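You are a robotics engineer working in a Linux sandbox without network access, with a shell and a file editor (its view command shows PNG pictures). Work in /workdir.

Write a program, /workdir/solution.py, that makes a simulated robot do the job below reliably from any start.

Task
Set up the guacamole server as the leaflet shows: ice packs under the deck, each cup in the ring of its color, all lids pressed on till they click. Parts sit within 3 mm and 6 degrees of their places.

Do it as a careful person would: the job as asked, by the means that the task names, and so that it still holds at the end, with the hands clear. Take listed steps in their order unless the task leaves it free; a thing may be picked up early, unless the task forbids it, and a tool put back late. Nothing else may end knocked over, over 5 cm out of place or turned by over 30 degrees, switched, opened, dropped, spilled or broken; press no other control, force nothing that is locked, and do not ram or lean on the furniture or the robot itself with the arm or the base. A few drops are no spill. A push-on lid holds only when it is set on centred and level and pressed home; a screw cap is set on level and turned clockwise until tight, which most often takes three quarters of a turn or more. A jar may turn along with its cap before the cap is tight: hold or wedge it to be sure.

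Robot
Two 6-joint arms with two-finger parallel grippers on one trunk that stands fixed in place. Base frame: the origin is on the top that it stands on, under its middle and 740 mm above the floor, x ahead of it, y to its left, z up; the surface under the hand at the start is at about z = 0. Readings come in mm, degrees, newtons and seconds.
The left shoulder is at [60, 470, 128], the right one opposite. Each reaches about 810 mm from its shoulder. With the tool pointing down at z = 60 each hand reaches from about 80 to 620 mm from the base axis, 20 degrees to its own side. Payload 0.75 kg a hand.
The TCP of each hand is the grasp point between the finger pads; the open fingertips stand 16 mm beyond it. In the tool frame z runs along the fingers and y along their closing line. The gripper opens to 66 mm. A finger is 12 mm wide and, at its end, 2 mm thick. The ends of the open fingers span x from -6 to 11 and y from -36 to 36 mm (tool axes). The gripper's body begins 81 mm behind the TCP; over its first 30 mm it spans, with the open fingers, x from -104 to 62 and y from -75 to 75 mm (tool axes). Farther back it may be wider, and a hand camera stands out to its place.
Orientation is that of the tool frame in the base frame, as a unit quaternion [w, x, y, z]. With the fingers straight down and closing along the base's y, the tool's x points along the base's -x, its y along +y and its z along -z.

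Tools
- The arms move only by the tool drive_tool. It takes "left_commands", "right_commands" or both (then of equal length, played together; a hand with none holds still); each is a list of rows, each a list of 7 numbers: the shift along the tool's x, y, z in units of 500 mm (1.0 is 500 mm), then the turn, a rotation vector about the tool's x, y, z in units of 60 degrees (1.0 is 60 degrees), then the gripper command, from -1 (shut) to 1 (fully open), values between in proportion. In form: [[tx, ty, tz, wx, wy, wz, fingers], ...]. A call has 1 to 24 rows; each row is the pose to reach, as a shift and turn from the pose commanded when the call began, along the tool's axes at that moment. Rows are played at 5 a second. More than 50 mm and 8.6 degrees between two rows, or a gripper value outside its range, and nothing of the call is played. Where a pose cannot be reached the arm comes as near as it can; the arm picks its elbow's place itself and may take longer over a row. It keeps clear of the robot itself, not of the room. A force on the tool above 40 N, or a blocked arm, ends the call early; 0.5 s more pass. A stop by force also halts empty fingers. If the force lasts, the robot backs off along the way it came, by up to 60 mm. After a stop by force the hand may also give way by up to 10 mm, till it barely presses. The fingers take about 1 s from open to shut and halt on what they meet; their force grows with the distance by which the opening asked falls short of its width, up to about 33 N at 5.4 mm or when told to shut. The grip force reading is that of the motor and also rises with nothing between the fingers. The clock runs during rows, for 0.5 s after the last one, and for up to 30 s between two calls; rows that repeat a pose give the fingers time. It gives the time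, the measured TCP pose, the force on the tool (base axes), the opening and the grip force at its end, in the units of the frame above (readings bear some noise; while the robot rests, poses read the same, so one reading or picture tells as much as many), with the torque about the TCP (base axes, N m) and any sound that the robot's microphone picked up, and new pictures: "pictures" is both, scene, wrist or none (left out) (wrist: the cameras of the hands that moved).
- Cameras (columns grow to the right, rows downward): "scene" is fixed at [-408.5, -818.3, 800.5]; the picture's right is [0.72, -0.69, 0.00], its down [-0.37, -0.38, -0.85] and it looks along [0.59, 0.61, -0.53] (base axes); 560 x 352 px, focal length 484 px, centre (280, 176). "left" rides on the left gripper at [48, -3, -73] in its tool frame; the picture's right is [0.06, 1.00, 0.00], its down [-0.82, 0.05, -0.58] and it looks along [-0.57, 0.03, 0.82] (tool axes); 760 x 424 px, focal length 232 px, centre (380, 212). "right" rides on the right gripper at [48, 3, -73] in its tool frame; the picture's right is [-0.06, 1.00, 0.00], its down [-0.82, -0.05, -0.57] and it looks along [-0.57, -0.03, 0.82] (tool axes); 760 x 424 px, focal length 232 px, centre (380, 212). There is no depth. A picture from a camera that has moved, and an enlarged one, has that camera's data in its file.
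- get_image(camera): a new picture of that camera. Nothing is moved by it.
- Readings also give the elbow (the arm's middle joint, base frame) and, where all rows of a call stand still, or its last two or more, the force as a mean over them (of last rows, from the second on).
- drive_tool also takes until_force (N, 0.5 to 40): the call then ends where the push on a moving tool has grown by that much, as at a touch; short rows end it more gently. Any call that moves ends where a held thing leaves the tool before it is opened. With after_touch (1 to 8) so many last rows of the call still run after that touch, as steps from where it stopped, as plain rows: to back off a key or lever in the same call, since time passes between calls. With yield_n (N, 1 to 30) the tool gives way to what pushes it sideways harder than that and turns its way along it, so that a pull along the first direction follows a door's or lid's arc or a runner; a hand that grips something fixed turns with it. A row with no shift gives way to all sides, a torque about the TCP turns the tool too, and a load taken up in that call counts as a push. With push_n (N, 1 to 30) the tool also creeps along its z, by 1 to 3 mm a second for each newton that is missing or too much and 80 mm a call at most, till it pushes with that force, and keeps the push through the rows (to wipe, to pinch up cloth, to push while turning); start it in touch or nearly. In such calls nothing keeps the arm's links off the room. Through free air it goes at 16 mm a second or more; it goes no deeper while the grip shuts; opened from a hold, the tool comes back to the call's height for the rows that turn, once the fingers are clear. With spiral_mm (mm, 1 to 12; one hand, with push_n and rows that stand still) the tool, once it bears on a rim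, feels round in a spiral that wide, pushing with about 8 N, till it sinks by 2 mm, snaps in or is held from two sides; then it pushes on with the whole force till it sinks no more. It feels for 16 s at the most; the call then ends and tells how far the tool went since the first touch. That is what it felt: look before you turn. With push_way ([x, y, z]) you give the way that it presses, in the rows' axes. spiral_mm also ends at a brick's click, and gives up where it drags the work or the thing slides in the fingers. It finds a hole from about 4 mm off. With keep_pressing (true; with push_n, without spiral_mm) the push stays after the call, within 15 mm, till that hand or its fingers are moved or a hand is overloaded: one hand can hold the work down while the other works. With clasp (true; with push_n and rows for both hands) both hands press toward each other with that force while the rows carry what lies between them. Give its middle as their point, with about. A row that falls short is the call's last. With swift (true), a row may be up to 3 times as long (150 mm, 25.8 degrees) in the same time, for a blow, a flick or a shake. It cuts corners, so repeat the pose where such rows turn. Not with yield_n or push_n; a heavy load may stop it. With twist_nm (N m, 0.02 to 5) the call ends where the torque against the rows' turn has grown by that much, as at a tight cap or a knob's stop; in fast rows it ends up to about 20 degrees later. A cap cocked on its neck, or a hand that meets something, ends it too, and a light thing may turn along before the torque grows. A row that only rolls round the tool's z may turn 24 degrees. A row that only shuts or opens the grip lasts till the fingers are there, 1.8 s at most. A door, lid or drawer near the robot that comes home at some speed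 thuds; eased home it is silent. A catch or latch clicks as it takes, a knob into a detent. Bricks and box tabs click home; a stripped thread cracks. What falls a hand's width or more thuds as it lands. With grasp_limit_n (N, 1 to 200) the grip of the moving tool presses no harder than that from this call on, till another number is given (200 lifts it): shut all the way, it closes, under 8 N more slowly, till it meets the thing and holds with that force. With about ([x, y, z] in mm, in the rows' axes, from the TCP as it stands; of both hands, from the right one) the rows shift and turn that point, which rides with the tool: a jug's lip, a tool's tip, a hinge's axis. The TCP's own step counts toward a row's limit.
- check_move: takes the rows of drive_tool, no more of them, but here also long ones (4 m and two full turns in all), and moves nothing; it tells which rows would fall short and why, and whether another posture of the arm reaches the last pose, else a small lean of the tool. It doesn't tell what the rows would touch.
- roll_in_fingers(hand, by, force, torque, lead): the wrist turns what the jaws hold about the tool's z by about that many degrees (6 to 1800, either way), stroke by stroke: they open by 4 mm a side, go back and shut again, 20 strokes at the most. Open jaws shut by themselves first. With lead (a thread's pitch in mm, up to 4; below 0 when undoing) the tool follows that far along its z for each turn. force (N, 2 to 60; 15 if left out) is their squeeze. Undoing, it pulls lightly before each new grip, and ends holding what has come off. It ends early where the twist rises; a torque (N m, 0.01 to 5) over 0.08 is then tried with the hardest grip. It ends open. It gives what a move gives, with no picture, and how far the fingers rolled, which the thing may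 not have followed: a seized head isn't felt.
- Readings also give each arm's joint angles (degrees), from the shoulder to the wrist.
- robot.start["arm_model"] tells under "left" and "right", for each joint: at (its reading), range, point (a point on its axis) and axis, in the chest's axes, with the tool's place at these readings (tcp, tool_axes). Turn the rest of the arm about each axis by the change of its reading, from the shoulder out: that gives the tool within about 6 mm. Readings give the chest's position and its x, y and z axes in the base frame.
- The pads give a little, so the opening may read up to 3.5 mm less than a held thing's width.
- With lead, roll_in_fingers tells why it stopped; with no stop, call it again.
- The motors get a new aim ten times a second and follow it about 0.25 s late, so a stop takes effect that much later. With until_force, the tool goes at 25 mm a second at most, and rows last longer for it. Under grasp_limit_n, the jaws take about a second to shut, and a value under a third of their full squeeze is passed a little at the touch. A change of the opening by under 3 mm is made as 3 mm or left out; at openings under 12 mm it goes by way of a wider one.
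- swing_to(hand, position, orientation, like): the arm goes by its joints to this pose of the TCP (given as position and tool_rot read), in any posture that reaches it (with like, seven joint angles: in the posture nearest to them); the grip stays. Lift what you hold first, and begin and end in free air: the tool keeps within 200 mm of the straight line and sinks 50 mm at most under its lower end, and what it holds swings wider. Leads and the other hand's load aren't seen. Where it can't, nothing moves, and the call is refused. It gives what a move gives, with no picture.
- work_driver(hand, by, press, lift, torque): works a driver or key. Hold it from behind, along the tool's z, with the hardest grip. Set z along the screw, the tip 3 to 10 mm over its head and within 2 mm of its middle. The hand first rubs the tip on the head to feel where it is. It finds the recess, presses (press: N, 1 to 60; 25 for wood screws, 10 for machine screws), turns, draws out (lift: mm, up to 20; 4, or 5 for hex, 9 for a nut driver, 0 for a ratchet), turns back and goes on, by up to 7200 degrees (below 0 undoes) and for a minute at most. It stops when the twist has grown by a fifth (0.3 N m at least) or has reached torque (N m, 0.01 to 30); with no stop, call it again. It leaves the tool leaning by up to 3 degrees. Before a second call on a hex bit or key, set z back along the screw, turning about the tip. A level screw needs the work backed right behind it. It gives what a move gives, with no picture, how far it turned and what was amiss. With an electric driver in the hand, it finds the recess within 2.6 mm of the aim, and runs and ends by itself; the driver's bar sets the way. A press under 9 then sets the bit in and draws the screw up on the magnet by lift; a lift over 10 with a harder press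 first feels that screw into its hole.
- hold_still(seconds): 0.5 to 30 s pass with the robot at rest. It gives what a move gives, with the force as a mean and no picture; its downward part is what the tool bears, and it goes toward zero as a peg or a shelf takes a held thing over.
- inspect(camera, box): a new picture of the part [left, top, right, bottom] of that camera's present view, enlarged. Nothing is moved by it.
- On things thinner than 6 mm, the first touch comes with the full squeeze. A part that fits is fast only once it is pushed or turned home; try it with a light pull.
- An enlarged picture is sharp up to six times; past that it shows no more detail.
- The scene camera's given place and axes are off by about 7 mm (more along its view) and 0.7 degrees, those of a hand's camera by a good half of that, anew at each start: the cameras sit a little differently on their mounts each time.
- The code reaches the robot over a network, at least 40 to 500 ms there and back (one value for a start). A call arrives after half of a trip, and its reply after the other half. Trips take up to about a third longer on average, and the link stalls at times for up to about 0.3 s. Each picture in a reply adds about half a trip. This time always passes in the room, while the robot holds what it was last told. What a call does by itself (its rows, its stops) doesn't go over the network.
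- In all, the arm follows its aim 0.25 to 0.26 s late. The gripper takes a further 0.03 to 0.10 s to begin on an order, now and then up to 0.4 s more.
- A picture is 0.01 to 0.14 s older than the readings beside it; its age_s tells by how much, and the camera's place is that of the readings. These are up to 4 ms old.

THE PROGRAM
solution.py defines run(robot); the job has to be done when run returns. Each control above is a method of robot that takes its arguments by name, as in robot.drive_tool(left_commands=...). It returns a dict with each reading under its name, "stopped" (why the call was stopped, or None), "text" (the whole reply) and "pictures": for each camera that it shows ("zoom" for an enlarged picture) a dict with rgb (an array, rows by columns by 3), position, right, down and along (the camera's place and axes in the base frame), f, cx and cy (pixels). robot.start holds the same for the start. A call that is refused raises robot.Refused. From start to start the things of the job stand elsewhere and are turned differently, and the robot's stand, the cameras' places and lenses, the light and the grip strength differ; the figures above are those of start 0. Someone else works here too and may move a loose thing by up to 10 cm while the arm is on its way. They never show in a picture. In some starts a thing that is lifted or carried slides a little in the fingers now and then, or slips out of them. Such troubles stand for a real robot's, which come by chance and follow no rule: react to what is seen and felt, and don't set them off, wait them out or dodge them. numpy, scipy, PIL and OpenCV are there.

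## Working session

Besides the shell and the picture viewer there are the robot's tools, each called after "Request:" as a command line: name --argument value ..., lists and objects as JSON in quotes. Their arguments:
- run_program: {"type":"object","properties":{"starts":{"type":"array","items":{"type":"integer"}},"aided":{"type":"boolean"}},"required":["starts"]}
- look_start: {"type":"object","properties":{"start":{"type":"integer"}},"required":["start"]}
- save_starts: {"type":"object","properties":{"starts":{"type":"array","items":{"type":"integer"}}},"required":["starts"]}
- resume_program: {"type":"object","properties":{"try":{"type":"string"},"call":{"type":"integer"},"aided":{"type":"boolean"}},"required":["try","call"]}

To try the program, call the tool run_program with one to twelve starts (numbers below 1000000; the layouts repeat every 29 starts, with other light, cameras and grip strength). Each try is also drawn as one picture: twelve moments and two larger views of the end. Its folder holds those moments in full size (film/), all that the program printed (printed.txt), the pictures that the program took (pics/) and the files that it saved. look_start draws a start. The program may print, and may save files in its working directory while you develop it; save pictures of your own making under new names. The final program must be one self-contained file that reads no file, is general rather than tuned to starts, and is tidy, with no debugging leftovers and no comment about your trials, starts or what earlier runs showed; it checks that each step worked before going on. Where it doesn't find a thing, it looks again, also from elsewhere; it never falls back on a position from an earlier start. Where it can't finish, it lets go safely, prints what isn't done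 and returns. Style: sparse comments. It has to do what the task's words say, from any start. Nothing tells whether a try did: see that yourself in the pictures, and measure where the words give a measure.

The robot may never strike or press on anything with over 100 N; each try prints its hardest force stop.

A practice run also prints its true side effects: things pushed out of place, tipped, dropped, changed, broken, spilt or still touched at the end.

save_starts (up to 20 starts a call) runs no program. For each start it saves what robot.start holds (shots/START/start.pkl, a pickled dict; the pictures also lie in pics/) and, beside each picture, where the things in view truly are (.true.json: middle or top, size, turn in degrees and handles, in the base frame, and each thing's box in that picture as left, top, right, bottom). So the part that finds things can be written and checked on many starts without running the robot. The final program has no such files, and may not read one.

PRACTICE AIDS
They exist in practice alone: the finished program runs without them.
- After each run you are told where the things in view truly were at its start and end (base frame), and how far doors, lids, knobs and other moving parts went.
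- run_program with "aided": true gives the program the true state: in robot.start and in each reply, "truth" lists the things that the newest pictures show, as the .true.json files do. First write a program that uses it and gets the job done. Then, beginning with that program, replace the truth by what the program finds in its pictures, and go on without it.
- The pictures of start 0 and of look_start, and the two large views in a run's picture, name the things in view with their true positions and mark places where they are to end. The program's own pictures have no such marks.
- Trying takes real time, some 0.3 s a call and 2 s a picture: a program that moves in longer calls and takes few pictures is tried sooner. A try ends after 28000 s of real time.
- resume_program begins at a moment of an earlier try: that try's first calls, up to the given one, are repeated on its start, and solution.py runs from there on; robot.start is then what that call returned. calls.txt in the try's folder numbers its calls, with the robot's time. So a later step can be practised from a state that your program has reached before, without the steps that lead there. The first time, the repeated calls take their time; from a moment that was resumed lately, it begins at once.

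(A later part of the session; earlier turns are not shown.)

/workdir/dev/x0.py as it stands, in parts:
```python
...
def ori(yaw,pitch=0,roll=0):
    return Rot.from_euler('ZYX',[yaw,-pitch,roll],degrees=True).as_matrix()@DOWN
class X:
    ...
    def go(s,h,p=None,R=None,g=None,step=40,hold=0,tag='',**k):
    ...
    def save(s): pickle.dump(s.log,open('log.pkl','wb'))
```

Request:
run_program --starts '[3]' --aided true

```text
start 3: the program ran to its end; ended at 64 s after 50 calls; force stops 0; side effects: none; picture: runs/004_start3/film.png
truly, at the start (base frame, mm): ice tub middle [307.0, -20.0, 25.0], turned -90.0 degrees; ice pack middle [490.0, 252.0, 10.0], turned -117.0 degrees; ice pack middle [460.0, 34.0, 10.0], turned 165.0 degrees; cup deck middle [193.0, 263.0, 18.0], turned -115.0 degrees; green cup middle [364.0, -340.0, 23.0], turned 13.0 degrees; red cup middle [257.0, -371.0, 23.0], turned 4.0 degrees; purple cup middle [446.0, -193.0, 23.0], turned -127.0 degrees; yellow cup middle [571.0, -309.0, 23.0], turned -15.0 degrees; white cup middle [162.0, -156.0, 23.0], turned -53.0 degrees; cup lid middle [117.0, 26.0, 11.0], turned 109.0 degrees; cup lid middle [194.0, -253.0, 11.0], turned -90.0 degrees; cup lid middle [97.0, -286.0, 11.0], turned 10.0 degrees; cup lid middle [472.0, -353.0, 11.0], turned -133.0 degrees; cup lid middle [313.0, -234.0, 11.0], turned -2.0 degrees; guacamole server leaflet middle [623.0, -37.0, 133.0], turned -89.0 degrees; tall glass middle [427.0, -498.0, 45.0], turned -90.0 degrees
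truly, at the end (base frame, mm): ice tub middle [307.0, -20.0, 25.0], turned -90.0 degrees; ice pack middle [490.0, 252.0, 10.0], turned -117.0 degrees; ice pack middle [460.0, 34.0, 10.0], turned 165.0 degrees; cup deck middle [193.0, 263.0, 18.0], turned -115.0 degrees; green cup middle [364.0, -340.0, 23.0], turned 13.0 degrees; red cup middle [257.0, -371.0, 23.0], turned 4.0 degrees; purple cup middle [446.0, -193.0, 23.0], turned -127.0 degrees; yellow cup middle [571.0, -309.0, 23.0], turned -15.0 degrees; white cup middle [162.0, -156.0, 23.0], turned -53.0 degrees; cup lid middle [117.0, 26.0, 11.0], turned 109.0 degrees; cup lid middle [194.0, -253.0, 11.0], turned -90.0 degrees; cup lid middle [97.0, -286.0, 11.0], turned 10.0 degrees; cup lid middle [472.0, -353.0, 11.0], turned -133.0 degrees; cup lid middle [313.0, -234.0, 11.0], turned -2.0 degrees; tall glass middle [427.0, -498.0, 45.0], turned -90.0 degrees; pit collar middle [342.0, -493.0, 12.0], turned -90.0 degrees
 the row's line, as far along as the tool got
right hand would fall short: row 1 (row 1: joint 2 at its end (1 is at the shoulder); short by 298.0 mm and 0.0 degrees; no clear posture reaches the last pose from here)
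same r t 51.1 cmd [ 402.6 -264.7   16.3] err [0. 0. 0.] [0. 0. 0.] F [-1.9, -1.5, -0.1] w 0.0 25.7 
same r t 52.0 cmd [ 402.6 -264.7   16.3] err [0.  0.1 0. ] [0.11 0.03 0.  ] F [-2.6, -0.8, 0.4] w 0.0 25.5 
 r t 52.9 cmd [ 402.6 -264.7   14.3] err [0.  0.1 2. ] [0.11 0.03 0.  ] F [-0.9, -0.9, 1.4] w 0.0 26.1 
 r t 53.8 cmd [ 402.6 -264.7   12.3] err [0.  0.1 4. ] [0.11 0.03 0.  ] F [-1.7, -1.1, 8.2] w 0.0 26.2 
 r t 54.9 cmd [ 402.6 -264.7   10.3] err [0.  0.1 5.9] [ 0.14 -0.07  0.  ] F [-3.0, -1.5, 12.4] w 0.0 26.0 
 r t 55.7 cmd [ 402.6 -264.7    8.3] err [0.  0.1 7.9] [ 0.14 -0.07  0.  ] F [-4.1, -2.6, 18.4] w 0.0 25.6 
 r t 56.6 cmd [ 402.6 -264.7    6.3] err [0.  0.1 9.8] [ 0.14 -0.07  0.  ] F [-4.5, -4.2, 20.6] w 0.0 25.7 
same r t 57.5 cmd [ 402.6 -264.7    6.3] err [0.  0.1 9.8] [ 0.14 -0.07  0.  ] F [-5.3, -3.6, 20.4] w 0.0 26.2 
same r t 58.4 cmd [ 402.6 -264.7    6.3] err [0.  0.1 9.8] [ 0.14 -0.07  0.  ] F [-5.6, -2.9, 20.4] w 0.0 25.6 
 r t 59.3 cmd [ 402.6 -264.7   26.3] err [-2.4 -1.2 -8.3] [-0.45  1.06  0.  ] F [1.1, 0.9, -6.6] w 0.0 25.8 
 r t 62.2 cmd [ 402.6 -264.7   26.3] err [  2.2   1.1 -10. ] [ 0.35 -0.73 -0.  ] F [-2.9, -1.8, 9.7] w 0.0 26.2 
time_s: 62.2
left_position: [343.7, 78.9, 243.0]
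left_tool_rot: [-0.003, 0.003, 1.0, 0.007]
left_ft_force: [0.9, -0.1, -0.6]
left_mean force: [0.38, -0.45, 0.01]
left_wrist_torque: [-0.01, -0.02, -0.02]
left_gripper_width: 66.0
left_grasp_force: 0.0
left_joint angles: [54.1, 29.0, 0.0, 45.3, -0.2, 106.6, 53.7]
left_elbow: [175.9, 310.1, 362.0]
right_position: [404.8, -263.6, 16.3]
right_tool_rot: [0.012, -0.301, 0.954, 0.005]
right_ft_force: [-2.9, -1.8, 9.7]
right_mean force: [-1.37, -1.15, 9.01]
right_wrist_torque: [-0.03, 0.11, -0.05]
right_gripper_width: 0.0
right_grasp_force: 26.2
right_joint angles: [30.7, 19.0, 0.0, 106.9, 0.4, 52.6, -4.6]
right_elbow: [193.0, -391.2, 392.0]
right joints allow a turn about the tool's z of: [180.0, -170.0]
chest position: [-0.0, 0.2, 127.8]
chest axes: [[1.0, 0.0, 0.0001], [0.0, 1.0, -0.0001], [-0.0001, 0.0001, 1.0]]
 r t 63.3 cmd [ 404.8 -263.6   76.3] err [ -3.   -1.8 -15.3] [-0.88  1.64  0.01] F [1.2, 1.0, -6.3] w 0.0 25.5 
same r t 64.2 cmd [ 404.8 -263.6   76.3] err [ -3.2  -1.9 -14.9] [-0.88  1.65 -0.1 ] F [2.1, 0.2, -6.3] w 0.0 26.0
```

```bash
cd /workdir; grep -v -E "^left_|^chest" $(ls -d runs/* | tail -1)/printed.txt | head -62
```

```text
{'stopped': None, 'text': 'every row is in reach', 'every row is in reach': '', 'truth': [{'name': 'ice tub', 'centre': [307.0, -20.0, 25.0], 'size': [230.0, 166.0, 50.0], 'yaw': -90.0, 'tilt': 0, 'foot_top_z': [0.0, 50.0]}, {'name': 'ice pack', 'centre': [490.0, 252.0, 10.0], 'size': [52.0, 130.0, 20.0], 'yaw': -117.0, 'tilt': 0, 'foot_top_z': [0.0, 20.0]}, {'name': 'ice pack', 'centre': [460.0, 34.0, 10.0], 'size': [52.0, 130.0, 20.0], 'yaw': 165.0, 'tilt': 0, 'foot_top_z': [0.0, 20.0]}, {'name': 'cup deck', 'centre': [193.0, 263.0, 18.0], 'size': [230.0, 166.0, 35.0], 'yaw': -115.0, 'tilt': 0, 'foot_top_z': [0.0, 35.0]}, {'name':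 'green cup', 'centre': [364.0, -340.0, 23.0], 'size': [57.0, 57.0, 46.0], 'yaw': 13.0, 'tilt': 0, 'foot_top_z': [0.0, 46.0]}, {'name': 'red cup', 'centre': [257.0, -371.0, 23.0], 'size': [57.0, 57.0, 46.0], 'yaw': 4.0, 'tilt': 0, 'foot_top_z': [0.0, 46.0]}, {'name': 'purple cup', 'centre': [446.0, -193.0, 23.0], 'size': [57.0, 57.0, 46.0], 'yaw': -127.0, 'tilt': 0, 'foot_top_z': [0.0, 46.0]}, {'name': 'yellow cup', 'centre': [571.0, -309.0, 23.0], 'size': [57.0, 57.0, 46.0], 'yaw': -15.0, 'tilt': 0, 'foot_top_z': [0.0, 46.0]}, {'name': 'white cup', 'centre': [162.0, -156.0, 23.0], 'size': [57.0, 57.0, 46.0], 'yaw': -53.0, 'tilt': 0, 'foot_top_z': [0.0, 46.0]}, {'name': 'cup lid', 'centre': [117.0, 26.0, 11.0], 'size': [64.0, 64.0, 21.0], 'yaw': 109.0, 'tilt': 0, 'foot_top_z': [0.0, 21.0]}, {'name': 'cup lid', 'centre': [194.0, -253.0, 11.0], 'size': [64.0, 64.0, 21.0], 'yaw': -90.0, 'tilt': 0, 'foot_top_z': [0.0, 21.0]}, {'name': 'cup lid', 'centre': [97.0, -286.0, 11.0], 'size': [64.0, 64.0, 21.0], 'yaw': 10.0, 'tilt': 0, 'foot_top_z': [0.0, 21.0]}, {'name': 'cup lid', 'centre': [472.0, -353.0, 11.0], 'size': [64.0, 64.0, 21.0], 'yaw': -133.0, 'tilt': 0, 'foot_top_z': [0.0, 21.0]}, {'name': 'cup lid', 'centre': [313.0, -234.0, 11.0], 'size': [64.0, 64.0, 21.0], 'yaw': -2.0, 'tilt': 0, 'foot_top_z': [0.0, 21.0]}, {'name': 'guacamole server leaflet', 'centre': [623.0, -37.0, 133.0], 'size': [420.0, 193.0, 265.0], 'yaw': -89.0, 'tilt': 0, 'foot_top_z': [0.0, 265.0]}, {'name': 'tall glass', 'centre': [427.0, -498.0, 45.0], 'size': [40.0, 40.0, 90.0], 'yaw': -90.0, 'tilt': 0, 'foot_top_z': [0.0, 90.0]}], 'pictures': {}}
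{'stopped': None, 'text': 'right hand would fall short: row 1 (row 1: the arm is stretched; short by 349.0 mm and 0.0 degrees; no clear posture reaches the last pose from here)', 'right hand would fall short': 'row 1 (row 1: the arm is stretched; short by 349.0 mm and 0.0 degrees; no clear posture reaches the last pose from here)', 'truth': [{'name': 'ice tub', 'centre': [307.0, -20.0, 25.0], 'size': [230.0, 166.0, 50.0], 'yaw': -90.0, 'tilt': 0, 'foot_top_z': [0.0, 50.0]}, {'name': 'ice pack', 'centre': [490.0, 252.0, 10.0], 'size': [52.0, 130.0, 20.0], 'yaw': -117.0, 'tilt': 0, 'foot_top_z': [0.0, 20.0]}, {'name': 'ice pack', 'centre': [460.0, 34.0, 10.0], 'size': [52.0, 130.0, 20.0], 'yaw': 165.0, 'tilt': 0, 'foot_top_z': [0.0, 20.0]}, {'name': 'cup deck', 'centre': [193.0, 263.0, 18.0], 'size': [230.0, 166.0, 35.0], 'yaw': -115.0, 'tilt': 0, 'foot_top_z': [0.0, 35.0]}, {'name': 'green cup', 'centre': [364.0, -340.0, 23.0], 'size': [57.0, 57.0, 46.0], 'yaw': 13.0, 'tilt': 0, 'foot_top_z': [0.0, 46.0]}, {'name': 'red cup', 'centre': [257.0, -371.0, 23.0], 'size': [57.0, 57.0, 46.0], 'yaw': 4.0, 'tilt': 0, 'foot_top_z': [0.0, 46.0]}, {'name': 'purple cup', 'centre': [446.0, -193.0, 23.0], 'size': [57.0, 57.0, 46.0], 'yaw': -127.0, 'tilt': 0, 'foot_top_z': [0.0, 46.0]}, {'name': 'yellow cup', 'centre': [571.0, -309.0, 23.0], 'size': [57.0, 57.0, 46.0], 'yaw': -15.0, 'tilt': 0, 'foot_top_z': [0.0, 46.0]}, {'name': 'white cup', 'centre': [162.0, -156.0, 23.0], 'size': [57.0, 57.0, 46.0], 'yaw': -53.0, 'tilt': 0, 'foot_top_z': [0.0, 46.0]}, {'name': 'cup lid', 'centre': [117.0, 26.0, 11.0], 'size': [64.0, 64.0, 21.0], 'yaw': 109.0, 'tilt': 0, 'foot_top_z': [0.0, 21.0]}, {'name': 'cup lid', 'centre': [194.0, -253.0, 11.0], 'size': [64.0, 64.0, 21.0], 'yaw': -90.0, 'tilt': 0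, 'foot_top_z': [0.0, 21.0]}, {'name': 'cup lid', 'centre': [97.0, -286.0, 11.0], 'size': [64.0, 64.0, 21.0], 'yaw': 10.0, 'tilt': 0, 'foot_top_z': [0.0, 21.0]}, {'name': 'cup lid', 'centre': [472.0, -353.0, 11.0], 'size': [64.0, 64.0, 21.0], 'yaw': -133.0, 'tilt': 0, 'foot_top_z': [0.0, 21.0]}, {'name': 'cup lid', 'centre': [313.0, -234.0, 11.0], 'size': [64.0, 64.0, 21.0], 'yaw': -2.0, 'tilt': 0, 'foot_top_z': [0.0, 21.0]}, {'name': 'guacamole server leaflet', 'centre': [623.0, -37.0, 133.0], 'size': [420.0, 193.0, 265.0], 'yaw': -89.0, 'tilt': 0, 'foot_top_z': [0.0, 265.0]}, {'name': 'tall glass', 'centre': [427.0, -498.0, 45.0], 'size': [40.0, 40.0, 90.0], 'yaw': -90.0, 'tilt': 0, 'foot_top_z': [0.0, 90.0]}], 'pictures': {}}
{'stopped': None, 'text': 'taken', 'taken': ''}
 r t 3.5 cmd [130. -70. 150.] err [ 1.  -1.4  1.3] [ 0.13 -0.76 -0.26] F [0.0, 1.3, 3.2] w 66.0 0.0 
hold r t 4.7 cmd [130. -70. 150.] err [ 1.  -1.6  0.9] [ 0.13 -0.76 -0.26] F [0.6, 0.2, 4.9] w 66.0 0.1 
hold r t 5.9 cmd [130. -70. 150.] err [ 1.  -1.7  0.6] [ 0.13 -0.76 -0.26] F [0.6, 0.4, 3.8] w 66.0 0.1 
hold r t 7.0 cmd [130. -70. 150.] err [ 0.9 -1.8  0.4] [ 0.13 -0.76 -0.26] F [0.4, 0.5, 3.1] w 66.0 0.2 
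hold r t 8.3 cmd [130. -70. 150.] err [ 0.8 -1.8  0. ] [ 0.04 -0.83 -0.28] F [0.4, 0.2, 2.2] w 66.0 0.0 
hold r t 9.5 cmd [130. -70. 150.] err [ 0.7 -1.9 -0.2] [ 0.04 -0.83 -0.28] F [-0.9, -0.7, 2.2] w 66.0 0.1 
hold r t 10.6 cmd [130. -70. 150.] err [ 0.7 -2.  -0.4] [ 0.04 -0.83 -0.28] F [-0.2, -0.9, 2.2] w 66.0 0.1 
hold r t 15.3 cmd [130. -70. 150.] err [ 0.5 -2.1 -0.6] [-0.03 -0.74 -0.27] F [-0.5, -0.8, 2.7] w 66.0 0.1 
hold r t 20.0 cmd [130. -70. 150.] err [ 0.4 -2.2 -1. ] [-0.03 -0.74 -0.27] F [0.8, -1.1, 1.4] w 66.0 0.1 
hold r t 24.7 cmd [130. -70. 150.] err [ 0.5 -2.1 -1.6] [-0.02 -0.61 -0.08] F [0.5, -0.9, 0.7] w 66.0 0.0 
 r t 27.2 cmd [ 400. -250.  120.] err [-2.2 -1.2  0. ] [0.47 0.03 0.17] F [-7.1, -3.3, -1.5] w 66.0 0.1 
same r t 28.1 cmd [ 400. -250.  120.] err [-1.7 -1.6  0. ] [ 0.29 -0.15  0.02] F [-5.3, -4.5, -1.0] w 66.0 0.0 
same r t 29.0 cmd [ 400. -250.  120.] err [-1.6 -1.5  0.1] [ 0.32 -0.26  0.02] F [-5.6, -4.0, -0.1] w 66.0 0.0 
same r t 29.9 cmd [ 400. -250.  120.] err [-1.5 -1.4  0.1] [ 0.32 -0.26  0.02] F [-6.1, -2.6, -1.3] w 66.0 0.0 
same r t 30.8 cmd [ 400. -250.  120.] err [-1.4 -1.4  0.2] [ 0.32 -0.26  0.02] F [-5.0, -3.6, -0.3] w 66.0 0.0 
[1, 0, 0] r t 31.6 cmd [ 401. -250.  120.] err [-2.3 -1.3  0.2] [ 0.32 -0.26  0.02] F [-7.2, -4.5, -2.3] w 66.0 0.1 
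[1, 0, 0] r t 32.5 cmd [ 402. -250.  120.] err [-2.1 -0.4  0.6] [ 0.36 -0.37  0.02] F [-7.6, -5.1, -2.1] w 66.0 0.1 
[1, 0, 0] r t 33.4 cmd [ 403. -250.  120.] err [-2.6 -0.1  1. ] [ 0.36 -0.37  0.02] F [-7.1, -4.1, -1.4] w 66.0 0.0 
[-1, 0, 0] r t 34.3 cmd [ 402. -250.  120.] err [-1.5 -0.1  1.1] [ 0.36 -0.37  0.02] F [-4.6, -2.7, -0.2] w 66.0 0.1 
[-1, 0, 0] r t 35.2 cmd [ 401. -250.  120.] err [-0.5 -0.1  1.1] [ 0.36 -0.37  0.02] F [-1.5, -0.6, -1.3] w 66.0 0.0 
[-1, 0, 0] r t 36.1 cmd [ 400. -250.  120.] err [ 0.5 -0.2  1. ] [ 0.36 -0.37  0.02] F [-0.8, -0.3, -0.2] w 66.0 0.1 
[0, 2, 0] r t 37.0 cmd [ 400. -248.  120.] err [-0.1 -1.6  1. ] [ 0.36 -0.37  0.02] F [-6.7, -5.0, -1.7] w 66.0 0.0 
[0, 2, 0] r t 37.9 cmd [ 400. -246.  120.] err [-0.9 -2.   1.4] [ 0.36 -0.37 -0.09] F [-6.0, -4.3, -2.3] w 66.0 0.0 
[0, -2, 0] r t 38.8 cmd [ 400. -248.  120.] err [-1.3  0.2  1.2] [ 0.14 -0.07  0.02] F [-5.1, -3.8, -0.5] w 66.0 0.1 
[0, -2, 0] r t 39.7 cmd [ 400. -250.  120.] err [-0.3  0.2  0.9] [ 0.14 -0.07 -0.09] F [-4.6, -2.9, -0.5] w 66.0 0.0 
[0, 0, -2] r t 40.6 cmd [ 400. -250.  118.] err [0.1 0.4 2.9] [ 0.29 -0.15  0.02] F [1.1, 0.9, 3.3] w 66.0 0.1 
[0, 0, -2] r t 41.5 cmd [ 400. -250.  116.] err [0.6 0.6 4.5] [ 0.32 -0.26  0.02] F [-1.3, 0.0, 4.0] w 66.0 0.1 
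[0, 0, 2] r t 42.4 cmd [ 400. -250.  118.] err [0.6 0.4 2.3] [ 0.32 -0.26  0.02] F [1.1, 0.2, 0.5] w 66.0 0.0 
[0, 0, 2] r t 43.3 cmd [ 400. -250.  120.] err [ 0.3 -0.1  0.4] [ 0.14 -0.07  0.02] F [-1.4, -1.4, 0.2] w 66.0 0.1 
[0, 0, -20] r t 44.2 cmd [ 400. -250.  100.] err [1.5 0.9 5.5] [ 0.36 -0.37  0.02] F [-0.4, -0.5, 4.0] w 66.0 0.1 
[0, 0, 20] r t 45.1 cmd [ 400. -250.  120.] err [-0.9 -0.8 -7.7] [-0.45  1.06  0.02] F [0.7, 0.1, -5.4] w 66.0 0.0 
 r t 47.2 cmd [ 400. -265.   50.] err [2.5 0.2 7. ] [ 0.5  -0.44  0.06] F [0.3, 0.8, 3.5] w 0.0 25.3 
 r t 50.1 cmd [ 400. -265.    0.] err [ 2.6  0.3 16.3] [ 0.61 -0.41  0.02] F [-3.0, -0.9, 1.5] w 0.0 25.6 stopped in row 11 (right hand): the force on the tool changed by as much as was asked; the commanded pose now lies on the row's line, as far along as the tool got
time_s: 50.1
right_position: [402.6, -264.7, 16.3]
right_tool_rot: [0.005, -0.301, 0.954, 0.004]
right_ft_force: [-3.0, -0.9, 1.5]
right_wrist_torque: [0.05, -0.24, 0.04]
right_gripper_width: 0.0
right_grasp_force: 25.6
right_joint angles: [30.7, 19.1, 0.0, 106.9, 0.5, 53.4, -4.6]
right_elbow: [192.8, -390.8, 392.3]
right joints allow a turn about the tool's z of: [180.0, -170.0]
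stopped in row 11 (right hand): the force on the tool changed by as much as was asked; the commanded pose now lies on the row's line, as far along as the tool got
right hand would fall short: row 1 (row 1: joint 2 at its end (1 is at the shoulder); short by 298.0 mm and 0.0 degrees; no clear posture reaches the last pose from here)
same r t 51.1 cmd [ 402.6 -264.7   16.3] err [0. 0. 0.] [0. 0. 0.] F [-1.9, -1.5, -0.1] w 0.0 25.7 
same r t 52.0 cmd [ 402.6 -264.7   16.3] err [0.  0.1 0. ] [0.11 0.03 0.  ] F [-2.6, -0.8, 0.4] w 0.0 25.5 
 r t 52.9 cmd [ 402.6 -264.7   14.3] err [0.  0.1 2. ] [0.11 0.03 0.  ] F [-0.9, -0.9, 1.4] w 0.0 26.1 
 r t 53.8 cmd [ 402.6 -264.7   12.3] err [0.  0.1 4. ] [0.11 0.03 0.  ] F [-1.7, -1.1, 8.2] w 0.0 26.2 
 r t 54.9 cmd [ 402.6 -264.7   10.3] err [0.  0.1 5.9] [ 0.14 -0.07  0.  ] F [-3.0, -1.5, 12.4] w 0.0 26.0 
 r t 55.7 cmd [ 402.6 -264.7    8.3] err [0.  0.1 7.9] [ 0.14 -0.07  0.  ] F [-4.1, -2.6, 18.4] w 0.0 25.6 
 r t 56.6 cmd [ 402.6 -264.7    6.3] err [0.  0.1 9.8] [ 0.14 -0.07  0.  ] F [-4.5, -4.2, 20.6] w 0.0 25.7 
same r t 57.5 cmd [ 402.6 -264.7    6.3] err [0.  0.1 9.8] [ 0.14 -0.07  0.  ] F [-5.3, -3.6, 20.4] w 0.0 26.2 
same r t 58.4 cmd [ 402.6 -264.7    6.3] err [0.  0.1 9.8] [ 0.14 -0.07  0.  ] F [-5.6, -2.9, 20.4] w 0.0 25.6 
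 r t 59.3 cmd [ 402.6 -264.7   26.3] err [-2.4 -1.2 -8.3] [-0.45  1.06  0.  ] F [1.1, 0.9, -6.6] w 0.0 25.8 
 r t 62.2 cmd [ 402.6 -264.7   26.3] err [  2.2   1.1 -10. ] [ 0.35 -0.73 -0.  ] F [-2.9, -1.8, 9.7] w 0.0 26.2 
time_s: 62.2
right_position: [404.8, -263.6, 16.3]
right_tool_rot: [0.012, -0.301, 0.954, 0.005]
```

```bash
cd /workdir && cat dev/x0.py > solution.py; cat >> solution.py <<'E'
def run(robot):
    x=X(robot)
    rng=np.random.default_rng(1)
    T={t['name']:t for t in robot.start['truth']}
    tub=np.array(T['ice tub']['centre'][:2]);deck=np.array(T['cup deck']['centre'][:2])
    x.go('right',[280,-400,260],ori(10))
    for h,sh in(('left',np.array([60,470.])),('right',np.array([60,-470.]))):
        k=0
        while k<30:
            c=(deck if k<12 else tub) if h=='left' else (np.array([300,-230]) if k<14 else tub)
            p=c+rng.uniform(-110,110,2);z=rng.uniform(95,200)
            d=p-sh;az=np.degrees(np.arctan2(d[1],d[0]))
            R=ori(az+rng.uniform(-70,70),rng.uniform(-25,25),rng.uniform(-8,8))
            w=np.array([*p,z])-200*R[:,2]
            r=np.linalg.norm(w-[*sh,128])
            if r>595 or np.linalg.norm(w[:2]-sh)<170 or np.linalg.norm(d)<200: continue
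            x.go(h,[*p,z],R,g=[1,0.2,-0.6][k%3],hold=0)
            x.go(h,hold=1,pictures='wrist',tag='pic')
            k+=1
        if h=='left': x.go('left',[280,400,260],ori(-10))
    x.save()
E
```

```text
(no output)
```

Request:
run_program --starts '[3,7,18]' --aided true

```text
start 3: the program ran to its end; ended at 207 s after 122 calls; force stops 0; side effects: none; picture: runs/005_start3/film.png
truly, at the start (base frame, mm): ice tub middle [307.0, -20.0, 25.0], turned -90.0 degrees; ice pack middle [490.0, 252.0, 10.0], turned -117.0 degrees; ice pack middle [460.0, 34.0, 10.0], turned 165.0 degrees; cup deck middle [193.0, 263.0, 18.0], turned -115.0 degrees; green cup middle [364.0, -340.0, 23.0], turned 13.0 degrees; red cup middle [257.0, -371.0, 23.0], turned 4.0 degrees; purple cup middle [446.0, -193.0, 23.0], turned -127.0 degrees; yellow cup middle [571.0, -309.0, 23.0], turned -15.0 degrees; white cup middle [162.0, -156.0, 23.0], turned -53.0 degrees; cup lid middle [117.0, 26.0, 11.0], turned 109.0 degrees; cup lid middle [194.0, -253.0, 11.0], turned -90.0 degrees; cup lid middle [97.0, -286.0, 11.0], turned 10.0 degrees; cup lid middle [472.0, -353.0, 11.0], turned -133.0 degrees; cup lid middle [313.0, -234.0, 11.0], turned -2.0 degrees; guacamole server leaflet middle [623.0, -37.0, 133.0], turned -89.0 degrees; tall glass middle [427.0, -498.0, 45.0], turned -90.0 degrees
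truly, at the end (base frame, mm): ice tub middle [307.0, -20.0, 25.0], turned -90.0 degrees; ice pack middle [490.0, 252.0, 10.0], turned -117.0 degrees; ice pack middle [460.0, 34.0, 10.0], turned 165.0 degrees; cup deck middle [193.0, 263.0, 18.0], turned -115.0 degrees; green cup middle [364.0, -340.0, 23.0], turned 13.0 degrees; red cup middle [257.0, -371.0, 23.0], turned 4.0 degrees; purple cup middle [446.0, -193.0, 23.0], turned -127.0 degrees; yellow cup middle [571.0, -309.0, 23.0], turned -15.0 degrees; white cup middle [162.0, -156.0, 23.0], turned -53.0 degrees; cup lid middle [117.0, 26.0, 11.0], turned 109.0 degrees; cup lid middle [194.0, -253.0, 11.0], turned -90.0 degrees; cup lid middle [97.0, -286.0, 11.0], turned 10.0 degrees; cup lid middle [472.0, -353.0, 11.0], turned -133.0 degrees; cup lid middle [313.0, -234.0, 11.0], turned -2.0 degrees; guacamole server leaflet middle [623.0, -37.0, 133.0], turned -89.0 degrees; clamp knob middle [152.0, 700.0, 10.0], turned -90.0 degrees
.68 -1.09 -0.12] [ 0.08 -0.14  0.19] F [-8.1, -13.8, -5.0] w 39.8 0.1 
pic r t 171.7 cmd [346.92 -33.21 138.72] err [ 1.28 -0.19 -0.32] [-0.01 -0.23  0.11] F [-8.8, -15.5, -4.1] w 39.8 0.1 
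 r t 174.3 cmd [254.36 -43.89 151.  ] err [ 2.94  0.29 -9.4 ] [-1.41  0.07  0.24] F [8.8, 15.2, 2.5] w 12.8 0.0 
pic r t 175.4 cmd [254.36 -43.89 151.  ] err [ 2.84  0.19 -9.4 ] [-1.41  0.05  0.11] F [6.8, 14.3, 1.5] w 12.8 0.1 
 r t 177.8 cmd [301.    46.   162.51] err [-0.7   0.3   1.49] [-0.27 -0.54 -0.26] F [0.6, 3.3, 3.7] w 66.0 0.0 
pic r t 178.8 cmd [301.    46.   162.51] err [-0.6   0.6   1.39] [-0.1  -0.58 -0.18] F [1.2, 2.8, 3.1] w 66.0 0.1 
 r t 180.4 cmd [219.9  -43.38 109.4 ] err [ 3.3   1.98 -7.  ] [-0.76 -0.14  0.08] F [5.0, 11.9, -1.6] w 40.0 0.1 
pic r t 181.5 cmd [219.9  -43.38 109.4 ] err [ 3.3   1.18 -7.3 ] [-0.92 -0.12  0.07] F [3.9, 11.1, -1.8] w 40.0 0.0 
 r t 183.5 cmd [354.53  -7.56 139.43] err [ 3.07 -1.74 -0.13] [-0.52 -0.36 -0.58] F [-8.2, -10.0, -2.9] w 13.0 0.0 
pic r t 184.6 cmd [354.53  -7.56 139.43] err [ 3.47 -0.54  0.57] [-0.23 -0.58 -0.37] F [-0.3, -0.3, 0.8] w 13.0 0.0 
 r t 186.2 cmd [260.32  81.84 122.72] err [-1.62 -2.84 -2.22] [-0.65 -0.47  0.57] F [-6.8, -12.3, -0.2] w 65.8 0.1 
pic r t 187.3 cmd [260.32  81.84 122.72] err [-0.32 -2.84 -2.22] [-0.5  -0.42  0.41] F [-6.3, -11.6, -0.9] w 65.8 0.1 
 r t 191.1 cmd [393.17 -37.76 122.82] err [ 0.93 -0.64  1.68] [-0.01 -0.49  0.11] F [-11.5, -12.0, -3.1] w 39.8 0.0 
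pic r t 192.2 cmd [393.17 -37.76 122.82] err [ 0.83 -0.44  2.08] [-0.09 -0.25  0.13] F [-10.8, -12.0, -3.6] w 39.8 0.0 
 r t 195.3 cmd [201.44 -93.7  127.65] err [ 0.86  0.6  -7.25] [-1.04 -0.15 -0.34] F [4.9, 10.6, 0.7] w 12.8 0.0 
pic r t 196.4 cmd [201.44 -93.7  127.65] err [ 0.86  0.1  -7.45] [-1.2  -0.12 -0.33] F [3.8, 9.9, 0.1] w 12.8 0.1 
 r t 198.8 cmd [242.65  -6.44 176.67] err [-0.85 -3.66 -0.47] [-0.64 -0.6  -0.19] F [-5.4, -9.7, -1.9] w 66.0 0.1 
pic r t 199.9 cmd [242.65  -6.44 176.67] err [-0.75 -3.06 -0.27] [-0.59 -0.5  -0.18] F [-4.8, -8.8, -2.3] w 66.0 0.0 
 r t 201.9 cmd [215.48 -61.22 121.8 ] err [1.12 1.22 3.9 ] [ 0.64 -0.82 -0.02] F [-0.2, -2.0, 1.5] w 40.0 0.1 
pic r t 203.0 cmd [215.48 -61.22 121.8 ] err [1.22 0.32 3.5 ] [ 0.3  -0.7  -0.05] F [-0.8, -3.5, 1.5] w 40.0 0.0 
 r t 205.6 cmd [278.5  -58.1  170.29] err [ -0.7   -0.8  -11.29] [-1.8   0.27  0.53] F [1.4, 3.3, -3.6] w 13.0 0.0 
pic r t 206.7 cmd [278.5  -58.1  170.29] err [-0.4  -0.2  -9.99] [-1.54  0.25  0.3 ] F [1.5, 2.3, -5.0] w 13.0 0.1

start 7: the program ran to its end; ended at 220 s after 122 calls; force stops 0; side effects: none; picture: runs/005_start7/film.png
truly, at the start (base frame, mm): ice tub middle [301.0, -16.0, 25.0], turned -90.0 degrees; ice pack middle [406.0, 262.0, 10.0], turned -72.0 degrees; ice pack middle [469.0, 38.0, 10.0], turned 4.0 degrees; cup deck middle [198.0, 269.0, 18.0], turned 74.0 degrees; green cup middle [302.0, -183.0, 23.0], turned -6.0 degrees; red cup middle [332.0, -412.0, 23.0], turned 69.0 degrees; purple cup middle [559.0, -287.0, 23.0], turned -15.0 degrees; yellow cup middle [424.0, -192.0, 23.0], turned -25.0 degrees; white cup middle [291.0, -302.0, 23.0], turned -86.0 degrees; cup lid middle [132.0, 49.0, 11.0], turned 57.0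 degrees; cup lid middle [198.0, -364.0, 11.0], turned 26.0 degrees; cup lid middle [542.0, -393.0, 11.0], turned -28.0 degrees; cup lid middle [444.0, -83.0, 11.0], turned -90.0 degrees; guacamole server leaflet middle [631.0, 17.0, 133.0], turned -89.0 degrees; tall glass middle [427.0, -498.0, 45.0], turned -90.0 degrees; pit collar middle [342.0, -493.0, 12.0], turned -90.0 degrees
truly, at the end (base frame, mm): ice tub middle [301.0, -16.0, 25.0], turned -90.0 degrees; ice pack middle [406.0, 262.0, 10.0], turned -72.0 degrees; ice pack middle [469.0, 38.0, 10.0], turned 4.0 degrees; cup deck middle [198.0, 269.0, 18.0], turned 74.0 degrees; green cup middle [302.0, -183.0, 23.0], turned -6.0 degrees; red cup middle [332.0, -412.0, 23.0], turned 69.0 degrees; purple cup middle [559.0, -287.0, 23.0], turned -15.0 degrees; white cup middle [291.0, -302.0, 23.0], turned -86.0 degrees; cup lid middle [132.0, 49.0, 11.0], turned 57.0 degrees; cup lid middle [198.0, -364.0, 11.0], turned 26.0 degrees; cup lid middle [444.0, -83.0, 11.0], turned -90.0 degrees; guacamole server leaflet middle [631.0, 17.0, 133.0], turned -89.0 degrees; clamp knob middle [152.0, 700.0, 10.0], turned -90.0 degrees; lever rod middle [377.0, 726.0, 7.0], turned 90.0 degrees
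-0.35 -0.01 -0.02] F [-12.1, -12.5, -3.4] w 39.8 0.1 
pic r t 183.2 cmd [387.17 -33.76 122.82] err [ 0.83 -1.34 -1.22] [-0.36  0.11 -0.24] F [-8.8, -10.6, -3.3] w 39.8 0.1 
 r t 186.6 cmd [195.44 -89.7  127.65] err [ 2.56  1.2  -6.65] [-1.24  0.25 -0.26] F [4.1, 11.7, 0.2] w 13.0 0.0 
pic r t 187.8 cmd [195.44 -89.7  127.65] err [ 2.56  0.9  -6.75] [-1.4   0.27 -0.25] F [4.9, 11.9, -0.2] w 13.0 0.0 
 r t 190.4 cmd [236.65  -2.44 176.67] err [-0.45 -2.46 -3.37] [-0.95 -0.2   0.02] F [-4.4, -10.2, -1.4] w 65.5 0.0 
pic r t 191.6 cmd [236.65  -2.44 176.67] err [-0.65 -1.96 -3.07] [-0.8  -0.15  0.02] F [-4.8, -9.0, -2.3] w 65.5 0.1 
 r t 193.6 cmd [209.48 -57.22 121.8 ] err [1.32 3.12 4.2 ] [ 0.55 -0.46 -0.22] F [1.3, 1.4, 1.8] w 39.5 0.0 
pic r t 194.8 cmd [209.48 -57.22 121.8 ] err [1.82 2.32 3.4 ] [ 0.38 -0.48 -0.14] F [0.9, 1.4, 2.4] w 39.5 0.0 
 r t 197.6 cmd [272.5  -54.1  170.29] err [ -1.    -1.1  -12.99] [-2.09  0.63  0.02] F [2.2, 4.9, -3.2] w 13.5 0.1 
pic r t 198.8 cmd [272.5  -54.1  170.29] err [ -0.9   -0.9  -12.19] [-1.94  0.56  0.03] F [0.1, -0.5, -4.3] w 13.5 0.0 
 r t 200.3 cmd [221.37 -32.67 151.17] err [ 1.53 -3.23 -1.77] [-0.69 -0.27 -0.27] F [-4.3, -11.8, -3.1] w 65.8 0.1 
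pic r t 201.6 cmd [221.37 -32.67 151.17] err [ 1.43 -3.03 -1.67] [-0.69 -0.27 -0.27] F [-3.3, -9.7, -2.6] w 65.8 0.0 
 r t 203.4 cmd [282.01  25.1  129.58] err [-1.01 -4.1  -3.58] [-0.74  0.14 -0.29] F [-4.7, -11.5, -1.1] w 39.8 0.0 
pic r t 204.6 cmd [282.01  25.1  129.58] err [-0.81 -3.8  -3.38] [-0.68  0.02  0.02] F [-3.5, -9.4, -1.9] w 39.8 0.1 
 r t 207.6 cmd [364.45 -15.58 118.72] err [-0.55 -1.12 -1.62] [-0.25  0.15  0.07] F [-6.1, -11.9, -1.9] w 12.7 0.0 
pic r t 208.8 cmd [364.45 -15.58 118.72] err [-0.35 -0.92 -1.52] [-0.23  0.15 -0.04] F [-6.9, -11.7, -1.9] w 12.7 0.1 
 r t 211.0 cmd [ 229.63 -110.39  102.82] err [ 2.17  1.09 -5.12] [-0.91 -0.31  0.08] F [6.1, 9.9, -2.4] w 65.8 0.0 
pic r t 212.2 cmd [ 229.63 -110.39  102.82] err [ 1.57  0.69 -5.22] [-0.93 -0.19 -0.02] F [5.8, 9.6, -1.6] w 65.8 0.0 
 r t 214.8 cmd [304.92 -97.71 150.12] err [-0.22 -3.29 -7.72] [-1.44  0.58 -0.63] F [-1.3, -2.8, -3.5] w 39.8 0.0 
pic r t 216.0 cmd [304.92 -97.71 150.12] err [ 0.08 -3.09 -7.32] [-1.38  0.48 -0.63] F [-1.4, -2.9, -2.4] w 39.8 0.0 
 r t 218.0 cmd [286.57  65.59 135.29] err [ 0.53 -3.39 -1.99] [-1.19  0.25 -0.04] F [-4.6, -12.4, -2.6] w 13.0 0.2 
pic r t 219.2 cmd [286.57  65.59 135.29] err [ 1.13 -2.09 -1.79] [-1.02  0.2   0.03] F [-3.5, -12.4, -2.1] w 13.0 0.0

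start 18: the program ran to its end; ended at 213 s after 122 calls; force stops 0; side effects: none; picture: runs/005_start18/film.png
truly, at the start (base frame, mm): ice tub middle [307.0, -20.0, 25.0], turned -90.0 degrees; ice pack middle [471.0, 213.0, 10.0], turned 178.0 degrees; ice pack middle [463.0, 35.0, 10.0], turned 31.0 degrees; cup deck middle [270.0, 277.0, 18.0], turned -74.0 degrees; green cup middle [330.0, -190.0, 23.0], turned 7.0 degrees; red cup middle [339.0, -393.0, 23.0], turned -127.0 degrees; purple cup middle [530.0, -313.0, 23.0], turned 33.0 degrees; yellow cup middle [469.0, -182.0, 23.0], turned -41.0 degrees; white cup middle [400.0, -275.0, 23.0], turned -81.0 degrees; cup lid middle [133.0, -101.0, 11.0], turned 157.0 degrees; cup lid middle [283.0, -293.0, 11.0], turned -96.0 degrees; cup lid middle [165.0, -220.0, 11.0], turned 68.0 degrees; cup lid middle [458.0, -412.0, 11.0], turned -109.0 degrees; cup lid middle [481.0, -93.0, 11.0], turned -90.0 degrees; guacamole server leaflet middle [642.0, -31.0, 133.0], turned -91.0 degrees; pit collar middle [342.0, -493.0, 12.0], turned -90.0 degrees
truly, at the end (base frame, mm): ice tub middle [307.0, -20.0, 25.0], turned -90.0 degrees; ice pack middle [471.0, 213.0, 10.0], turned 178.0 degrees; ice pack middle [463.0, 35.0, 10.0], turned 31.0 degrees; cup deck middle [270.0, 277.0, 18.0], turned -74.0 degrees; green cup middle [330.0, -190.0, 23.0], turned 7.0 degrees; red cup middle [339.0, -393.0, 23.0], turned -127.0 degrees; purple cup middle [530.0, -313.0, 23.0], turned 33.0 degrees; yellow cup middle [469.0, -182.0, 23.0], turned -41.0 degrees; white cup middle [400.0, -275.0, 23.0], turned -81.0 degrees; cup lid middle [133.0, -101.0, 11.0], turned 157.0 degrees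; cup lid middle [283.0, -293.0, 11.0], turned -96.0 degrees; cup lid middle [165.0, -220.0, 11.0], turned 68.0 degrees; cup lid middle [458.0, -412.0, 11.0], turned -109.0 degrees; cup lid middle [481.0, -93.0, 11.0], turned -90.0 degrees; guacamole server leaflet middle [642.0, -31.0, 133.0], turned -91.0 degrees; lever rod middle [377.0, 726.0, 7.0], turned 90.0 degrees
 [ 0.22  1.1  -6.53] [-1.14 -0.34 -0.1 ] F [3.2, 10.4, 3.1] w 39.6 0.2 
pic r t 177.9 cmd [217.18 -83.8  199.13] err [-0.08  0.6  -7.03] [-1.14 -0.34 -0.1 ] F [3.3, 10.2, 1.0] w 39.6 0.0 
 r t 179.6 cmd [346.92 -33.21 138.72] err [ 1.48  0.71 -0.62] [-0.34 -0.22  0.12] F [-10.6, -17.3, -4.1] w 13.6 0.0 
pic r t 180.7 cmd [346.92 -33.21 138.72] err [ 2.08  1.51 -0.52] [-0.34 -0.39 -0.03] F [-10.8, -16.9, -5.4] w 13.6 0.0 
 r t 183.3 cmd [254.36 -43.89 151.  ] err [ 4.04  0.79 -9.3 ] [-1.3   0.2   0.34] F [8.9, 15.2, 2.6] w 65.8 0.0 
pic r t 184.5 cmd [254.36 -43.89 151.  ] err [ 3.74  0.59 -9.4 ] [-1.33  0.31  0.22] F [9.0, 15.6, 2.6] w 65.8 0.0 
 r t 186.9 cmd [301.    46.   162.51] err [ 1.6  -0.1   2.69] [-0.32 -0.42 -0.41] F [0.2, 1.2, 4.8] w 39.8 0.2 
pic r t 188.0 cmd [301.    46.   162.51] err [1.8  0.1  2.49] [-0.17 -0.47 -0.24] F [-0.6, -1.4, 3.2] w 39.8 0.0 
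 r t 189.7 cmd [219.9  -43.38 109.4 ] err [ 2.1   1.08 -7.7 ] [-1.15 -0.01  0.06] F [4.9, 13.9, -0.6] w 13.8 0.1 
pic r t 190.8 cmd [219.9  -43.38 109.4 ] err [ 1.8  -0.12 -7.6 ] [-1.17 -0.18 -0.03] F [3.0, 7.2, -2.3] w 13.8 0.2 
 r t 192.8 cmd [354.53  -7.56 139.43] err [ 2.87 -3.54 -2.93] [-0.61 -0.34 -0.32] F [-9.5, -11.2, -3.1] w 66.0 0.1 
pic r t 193.9 cmd [354.53  -7.56 139.43] err [ 2.97 -2.84 -2.33] [-0.45 -0.33 -0.16] F [-9.0, -11.6, -3.0] w 66.0 0.0 
 r t 195.7 cmd [260.32  81.84 122.72] err [-2.52 -3.14 -4.02] [-0.98 -0.48  0.5 ] F [-6.3, -13.3, -1.2] w 40.0 0.0 
pic r t 196.8 cmd [260.32  81.84 122.72] err [-1.82 -1.94 -3.92] [-1.   -0.47  0.42] F [-6.1, -12.9, -1.1] w 40.0 0.1 
 r t 200.6 cmd [393.17 -37.76 122.82] err [ 0.73  1.06 -0.62] [-0.43 -0.2   0.16] F [-11.9, -13.8, -4.2] w 13.1 0.1 
pic r t 201.7 cmd [393.17 -37.76 122.82] err [ 0.73  1.16 -0.32] [-0.41 -0.1   0.28] F [-12.1, -14.0, -5.0] w 13.1 0.0 
 r t 205.0 cmd [201.44 -93.7  127.65] err [ 1.66  2.7  -6.45] [-1.27 -0.03 -0.33] F [6.1, 13.0, 0.3] w 66.0 0.0 
pic r t 206.1 cmd [201.44 -93.7  127.65] err [ 1.66  2.4  -6.45] [-1.34 -0.09 -0.07] F [5.0, 12.1, 0.2] w 66.0 0.0 
 r t 208.5 cmd [242.65  -6.44 176.67] err [-1.45 -3.96 -2.47] [-0.89 -0.38  0.01] F [-3.7, -8.1, -2.6] w 40.0 0.0 
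pic r t 209.6 cmd [242.65  -6.44 176.67] err [-1.35 -3.36 -2.17] [-0.67 -0.49  0.09] F [-3.2, -6.0, -1.0] w 40.0 0.0 
 r t 211.5 cmd [215.48 -61.22 121.8 ] err [3.72 3.12 4.8 ] [ 0.51 -0.58  0.22] F [0.6, 0.3, 2.8] w 13.1 0.0 
pic r t 212.6 cmd [215.48 -61.22 121.8 ] err [3.92 2.22 3.9 ] [ 0.28 -0.69  0.2 ] F [0.4, 1.3, 2.7] w 13.1 0.0
```

```bash
cd /workdir; df -h . | tail -1; cat > tmp/f1.py <<'E'
import pickle,numpy as np,cv2
out=[]
for s,h in((3,'left'),(7,'right')):
    L=[r for r in pickle.load(open(f'runs/005_start{s}/log.pkl','rb')) if r.get('tag')=='pic' and r['hand']==h]
    col=[]
    for w in(66,40,13):
        S=np.array([r['pictures'][h]['rgb'] for r in L if abs(r[h+'_gripper_width']-w)<3]).astype(float)
        m=S.mean(0); m=255*(np.clip(m/160,0,1))**0.7
        col.append(m[...,::-1].astype(np.uint8))
    out.append(np.vstack(col))
cv2.imwrite('tmp/a.png',np.hstack(out))
from scipy.spatial.transform import Rotation as Rot
np.set_printoptions(precision=4,suppress=True)
for s in (0,3,7):
  r=pickle.load(open(f'shots/{s}/start.pkl','rb'))
  for h in('left','right'):
    q=r[h+'_tool_rot'];R=Rot.from_quat([*q[1:],q[0]]).as_matrix();p=r['pictures'][h]
    print(h,R.T@(p['position']-r[h+'_position']),R.T@p['right'],R.T@p['down'],R.T@p['along'])
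E
python3 tmp/f1.py
```

```text
/dev/vda        252G  1.8G   80G   3% /
left [ 47.4639  -3.5677 -72.3745] [ 0.0599  0.9983 -0.0021] [-0.8168  0.0478 -0.5749] [-0.5738  0.0362  0.8183]
right [ 46.7631   3.2846 -73.7707] [-0.0609  0.9981 -0.0013] [-0.8175 -0.0506 -0.5737] [-0.5728 -0.0338  0.8191]
left [ 47.0138  -2.869  -72.4794] [ 0.0586  0.9983 -0.0008] [-0.8159  0.0475 -0.5761] [-0.5751  0.0343  0.8173]
right [ 47.5604   4.0444 -73.5772] [-0.0612  0.9981  0.    ] [-0.8156 -0.0499 -0.5764] [-0.5753 -0.0352  0.8172]
left [ 48.1595  -3.4218 -72.6787] [ 0.0596  0.9982 -0.0003] [-0.8178  0.0486 -0.5734] [-0.5723  0.0344  0.8193]
right [ 47.1837   2.4443 -74.1521] [-0.0612  0.9981 -0.0004] [-0.8187 -0.0504 -0.5722] [-0.5711 -0.0347  0.8201]
```

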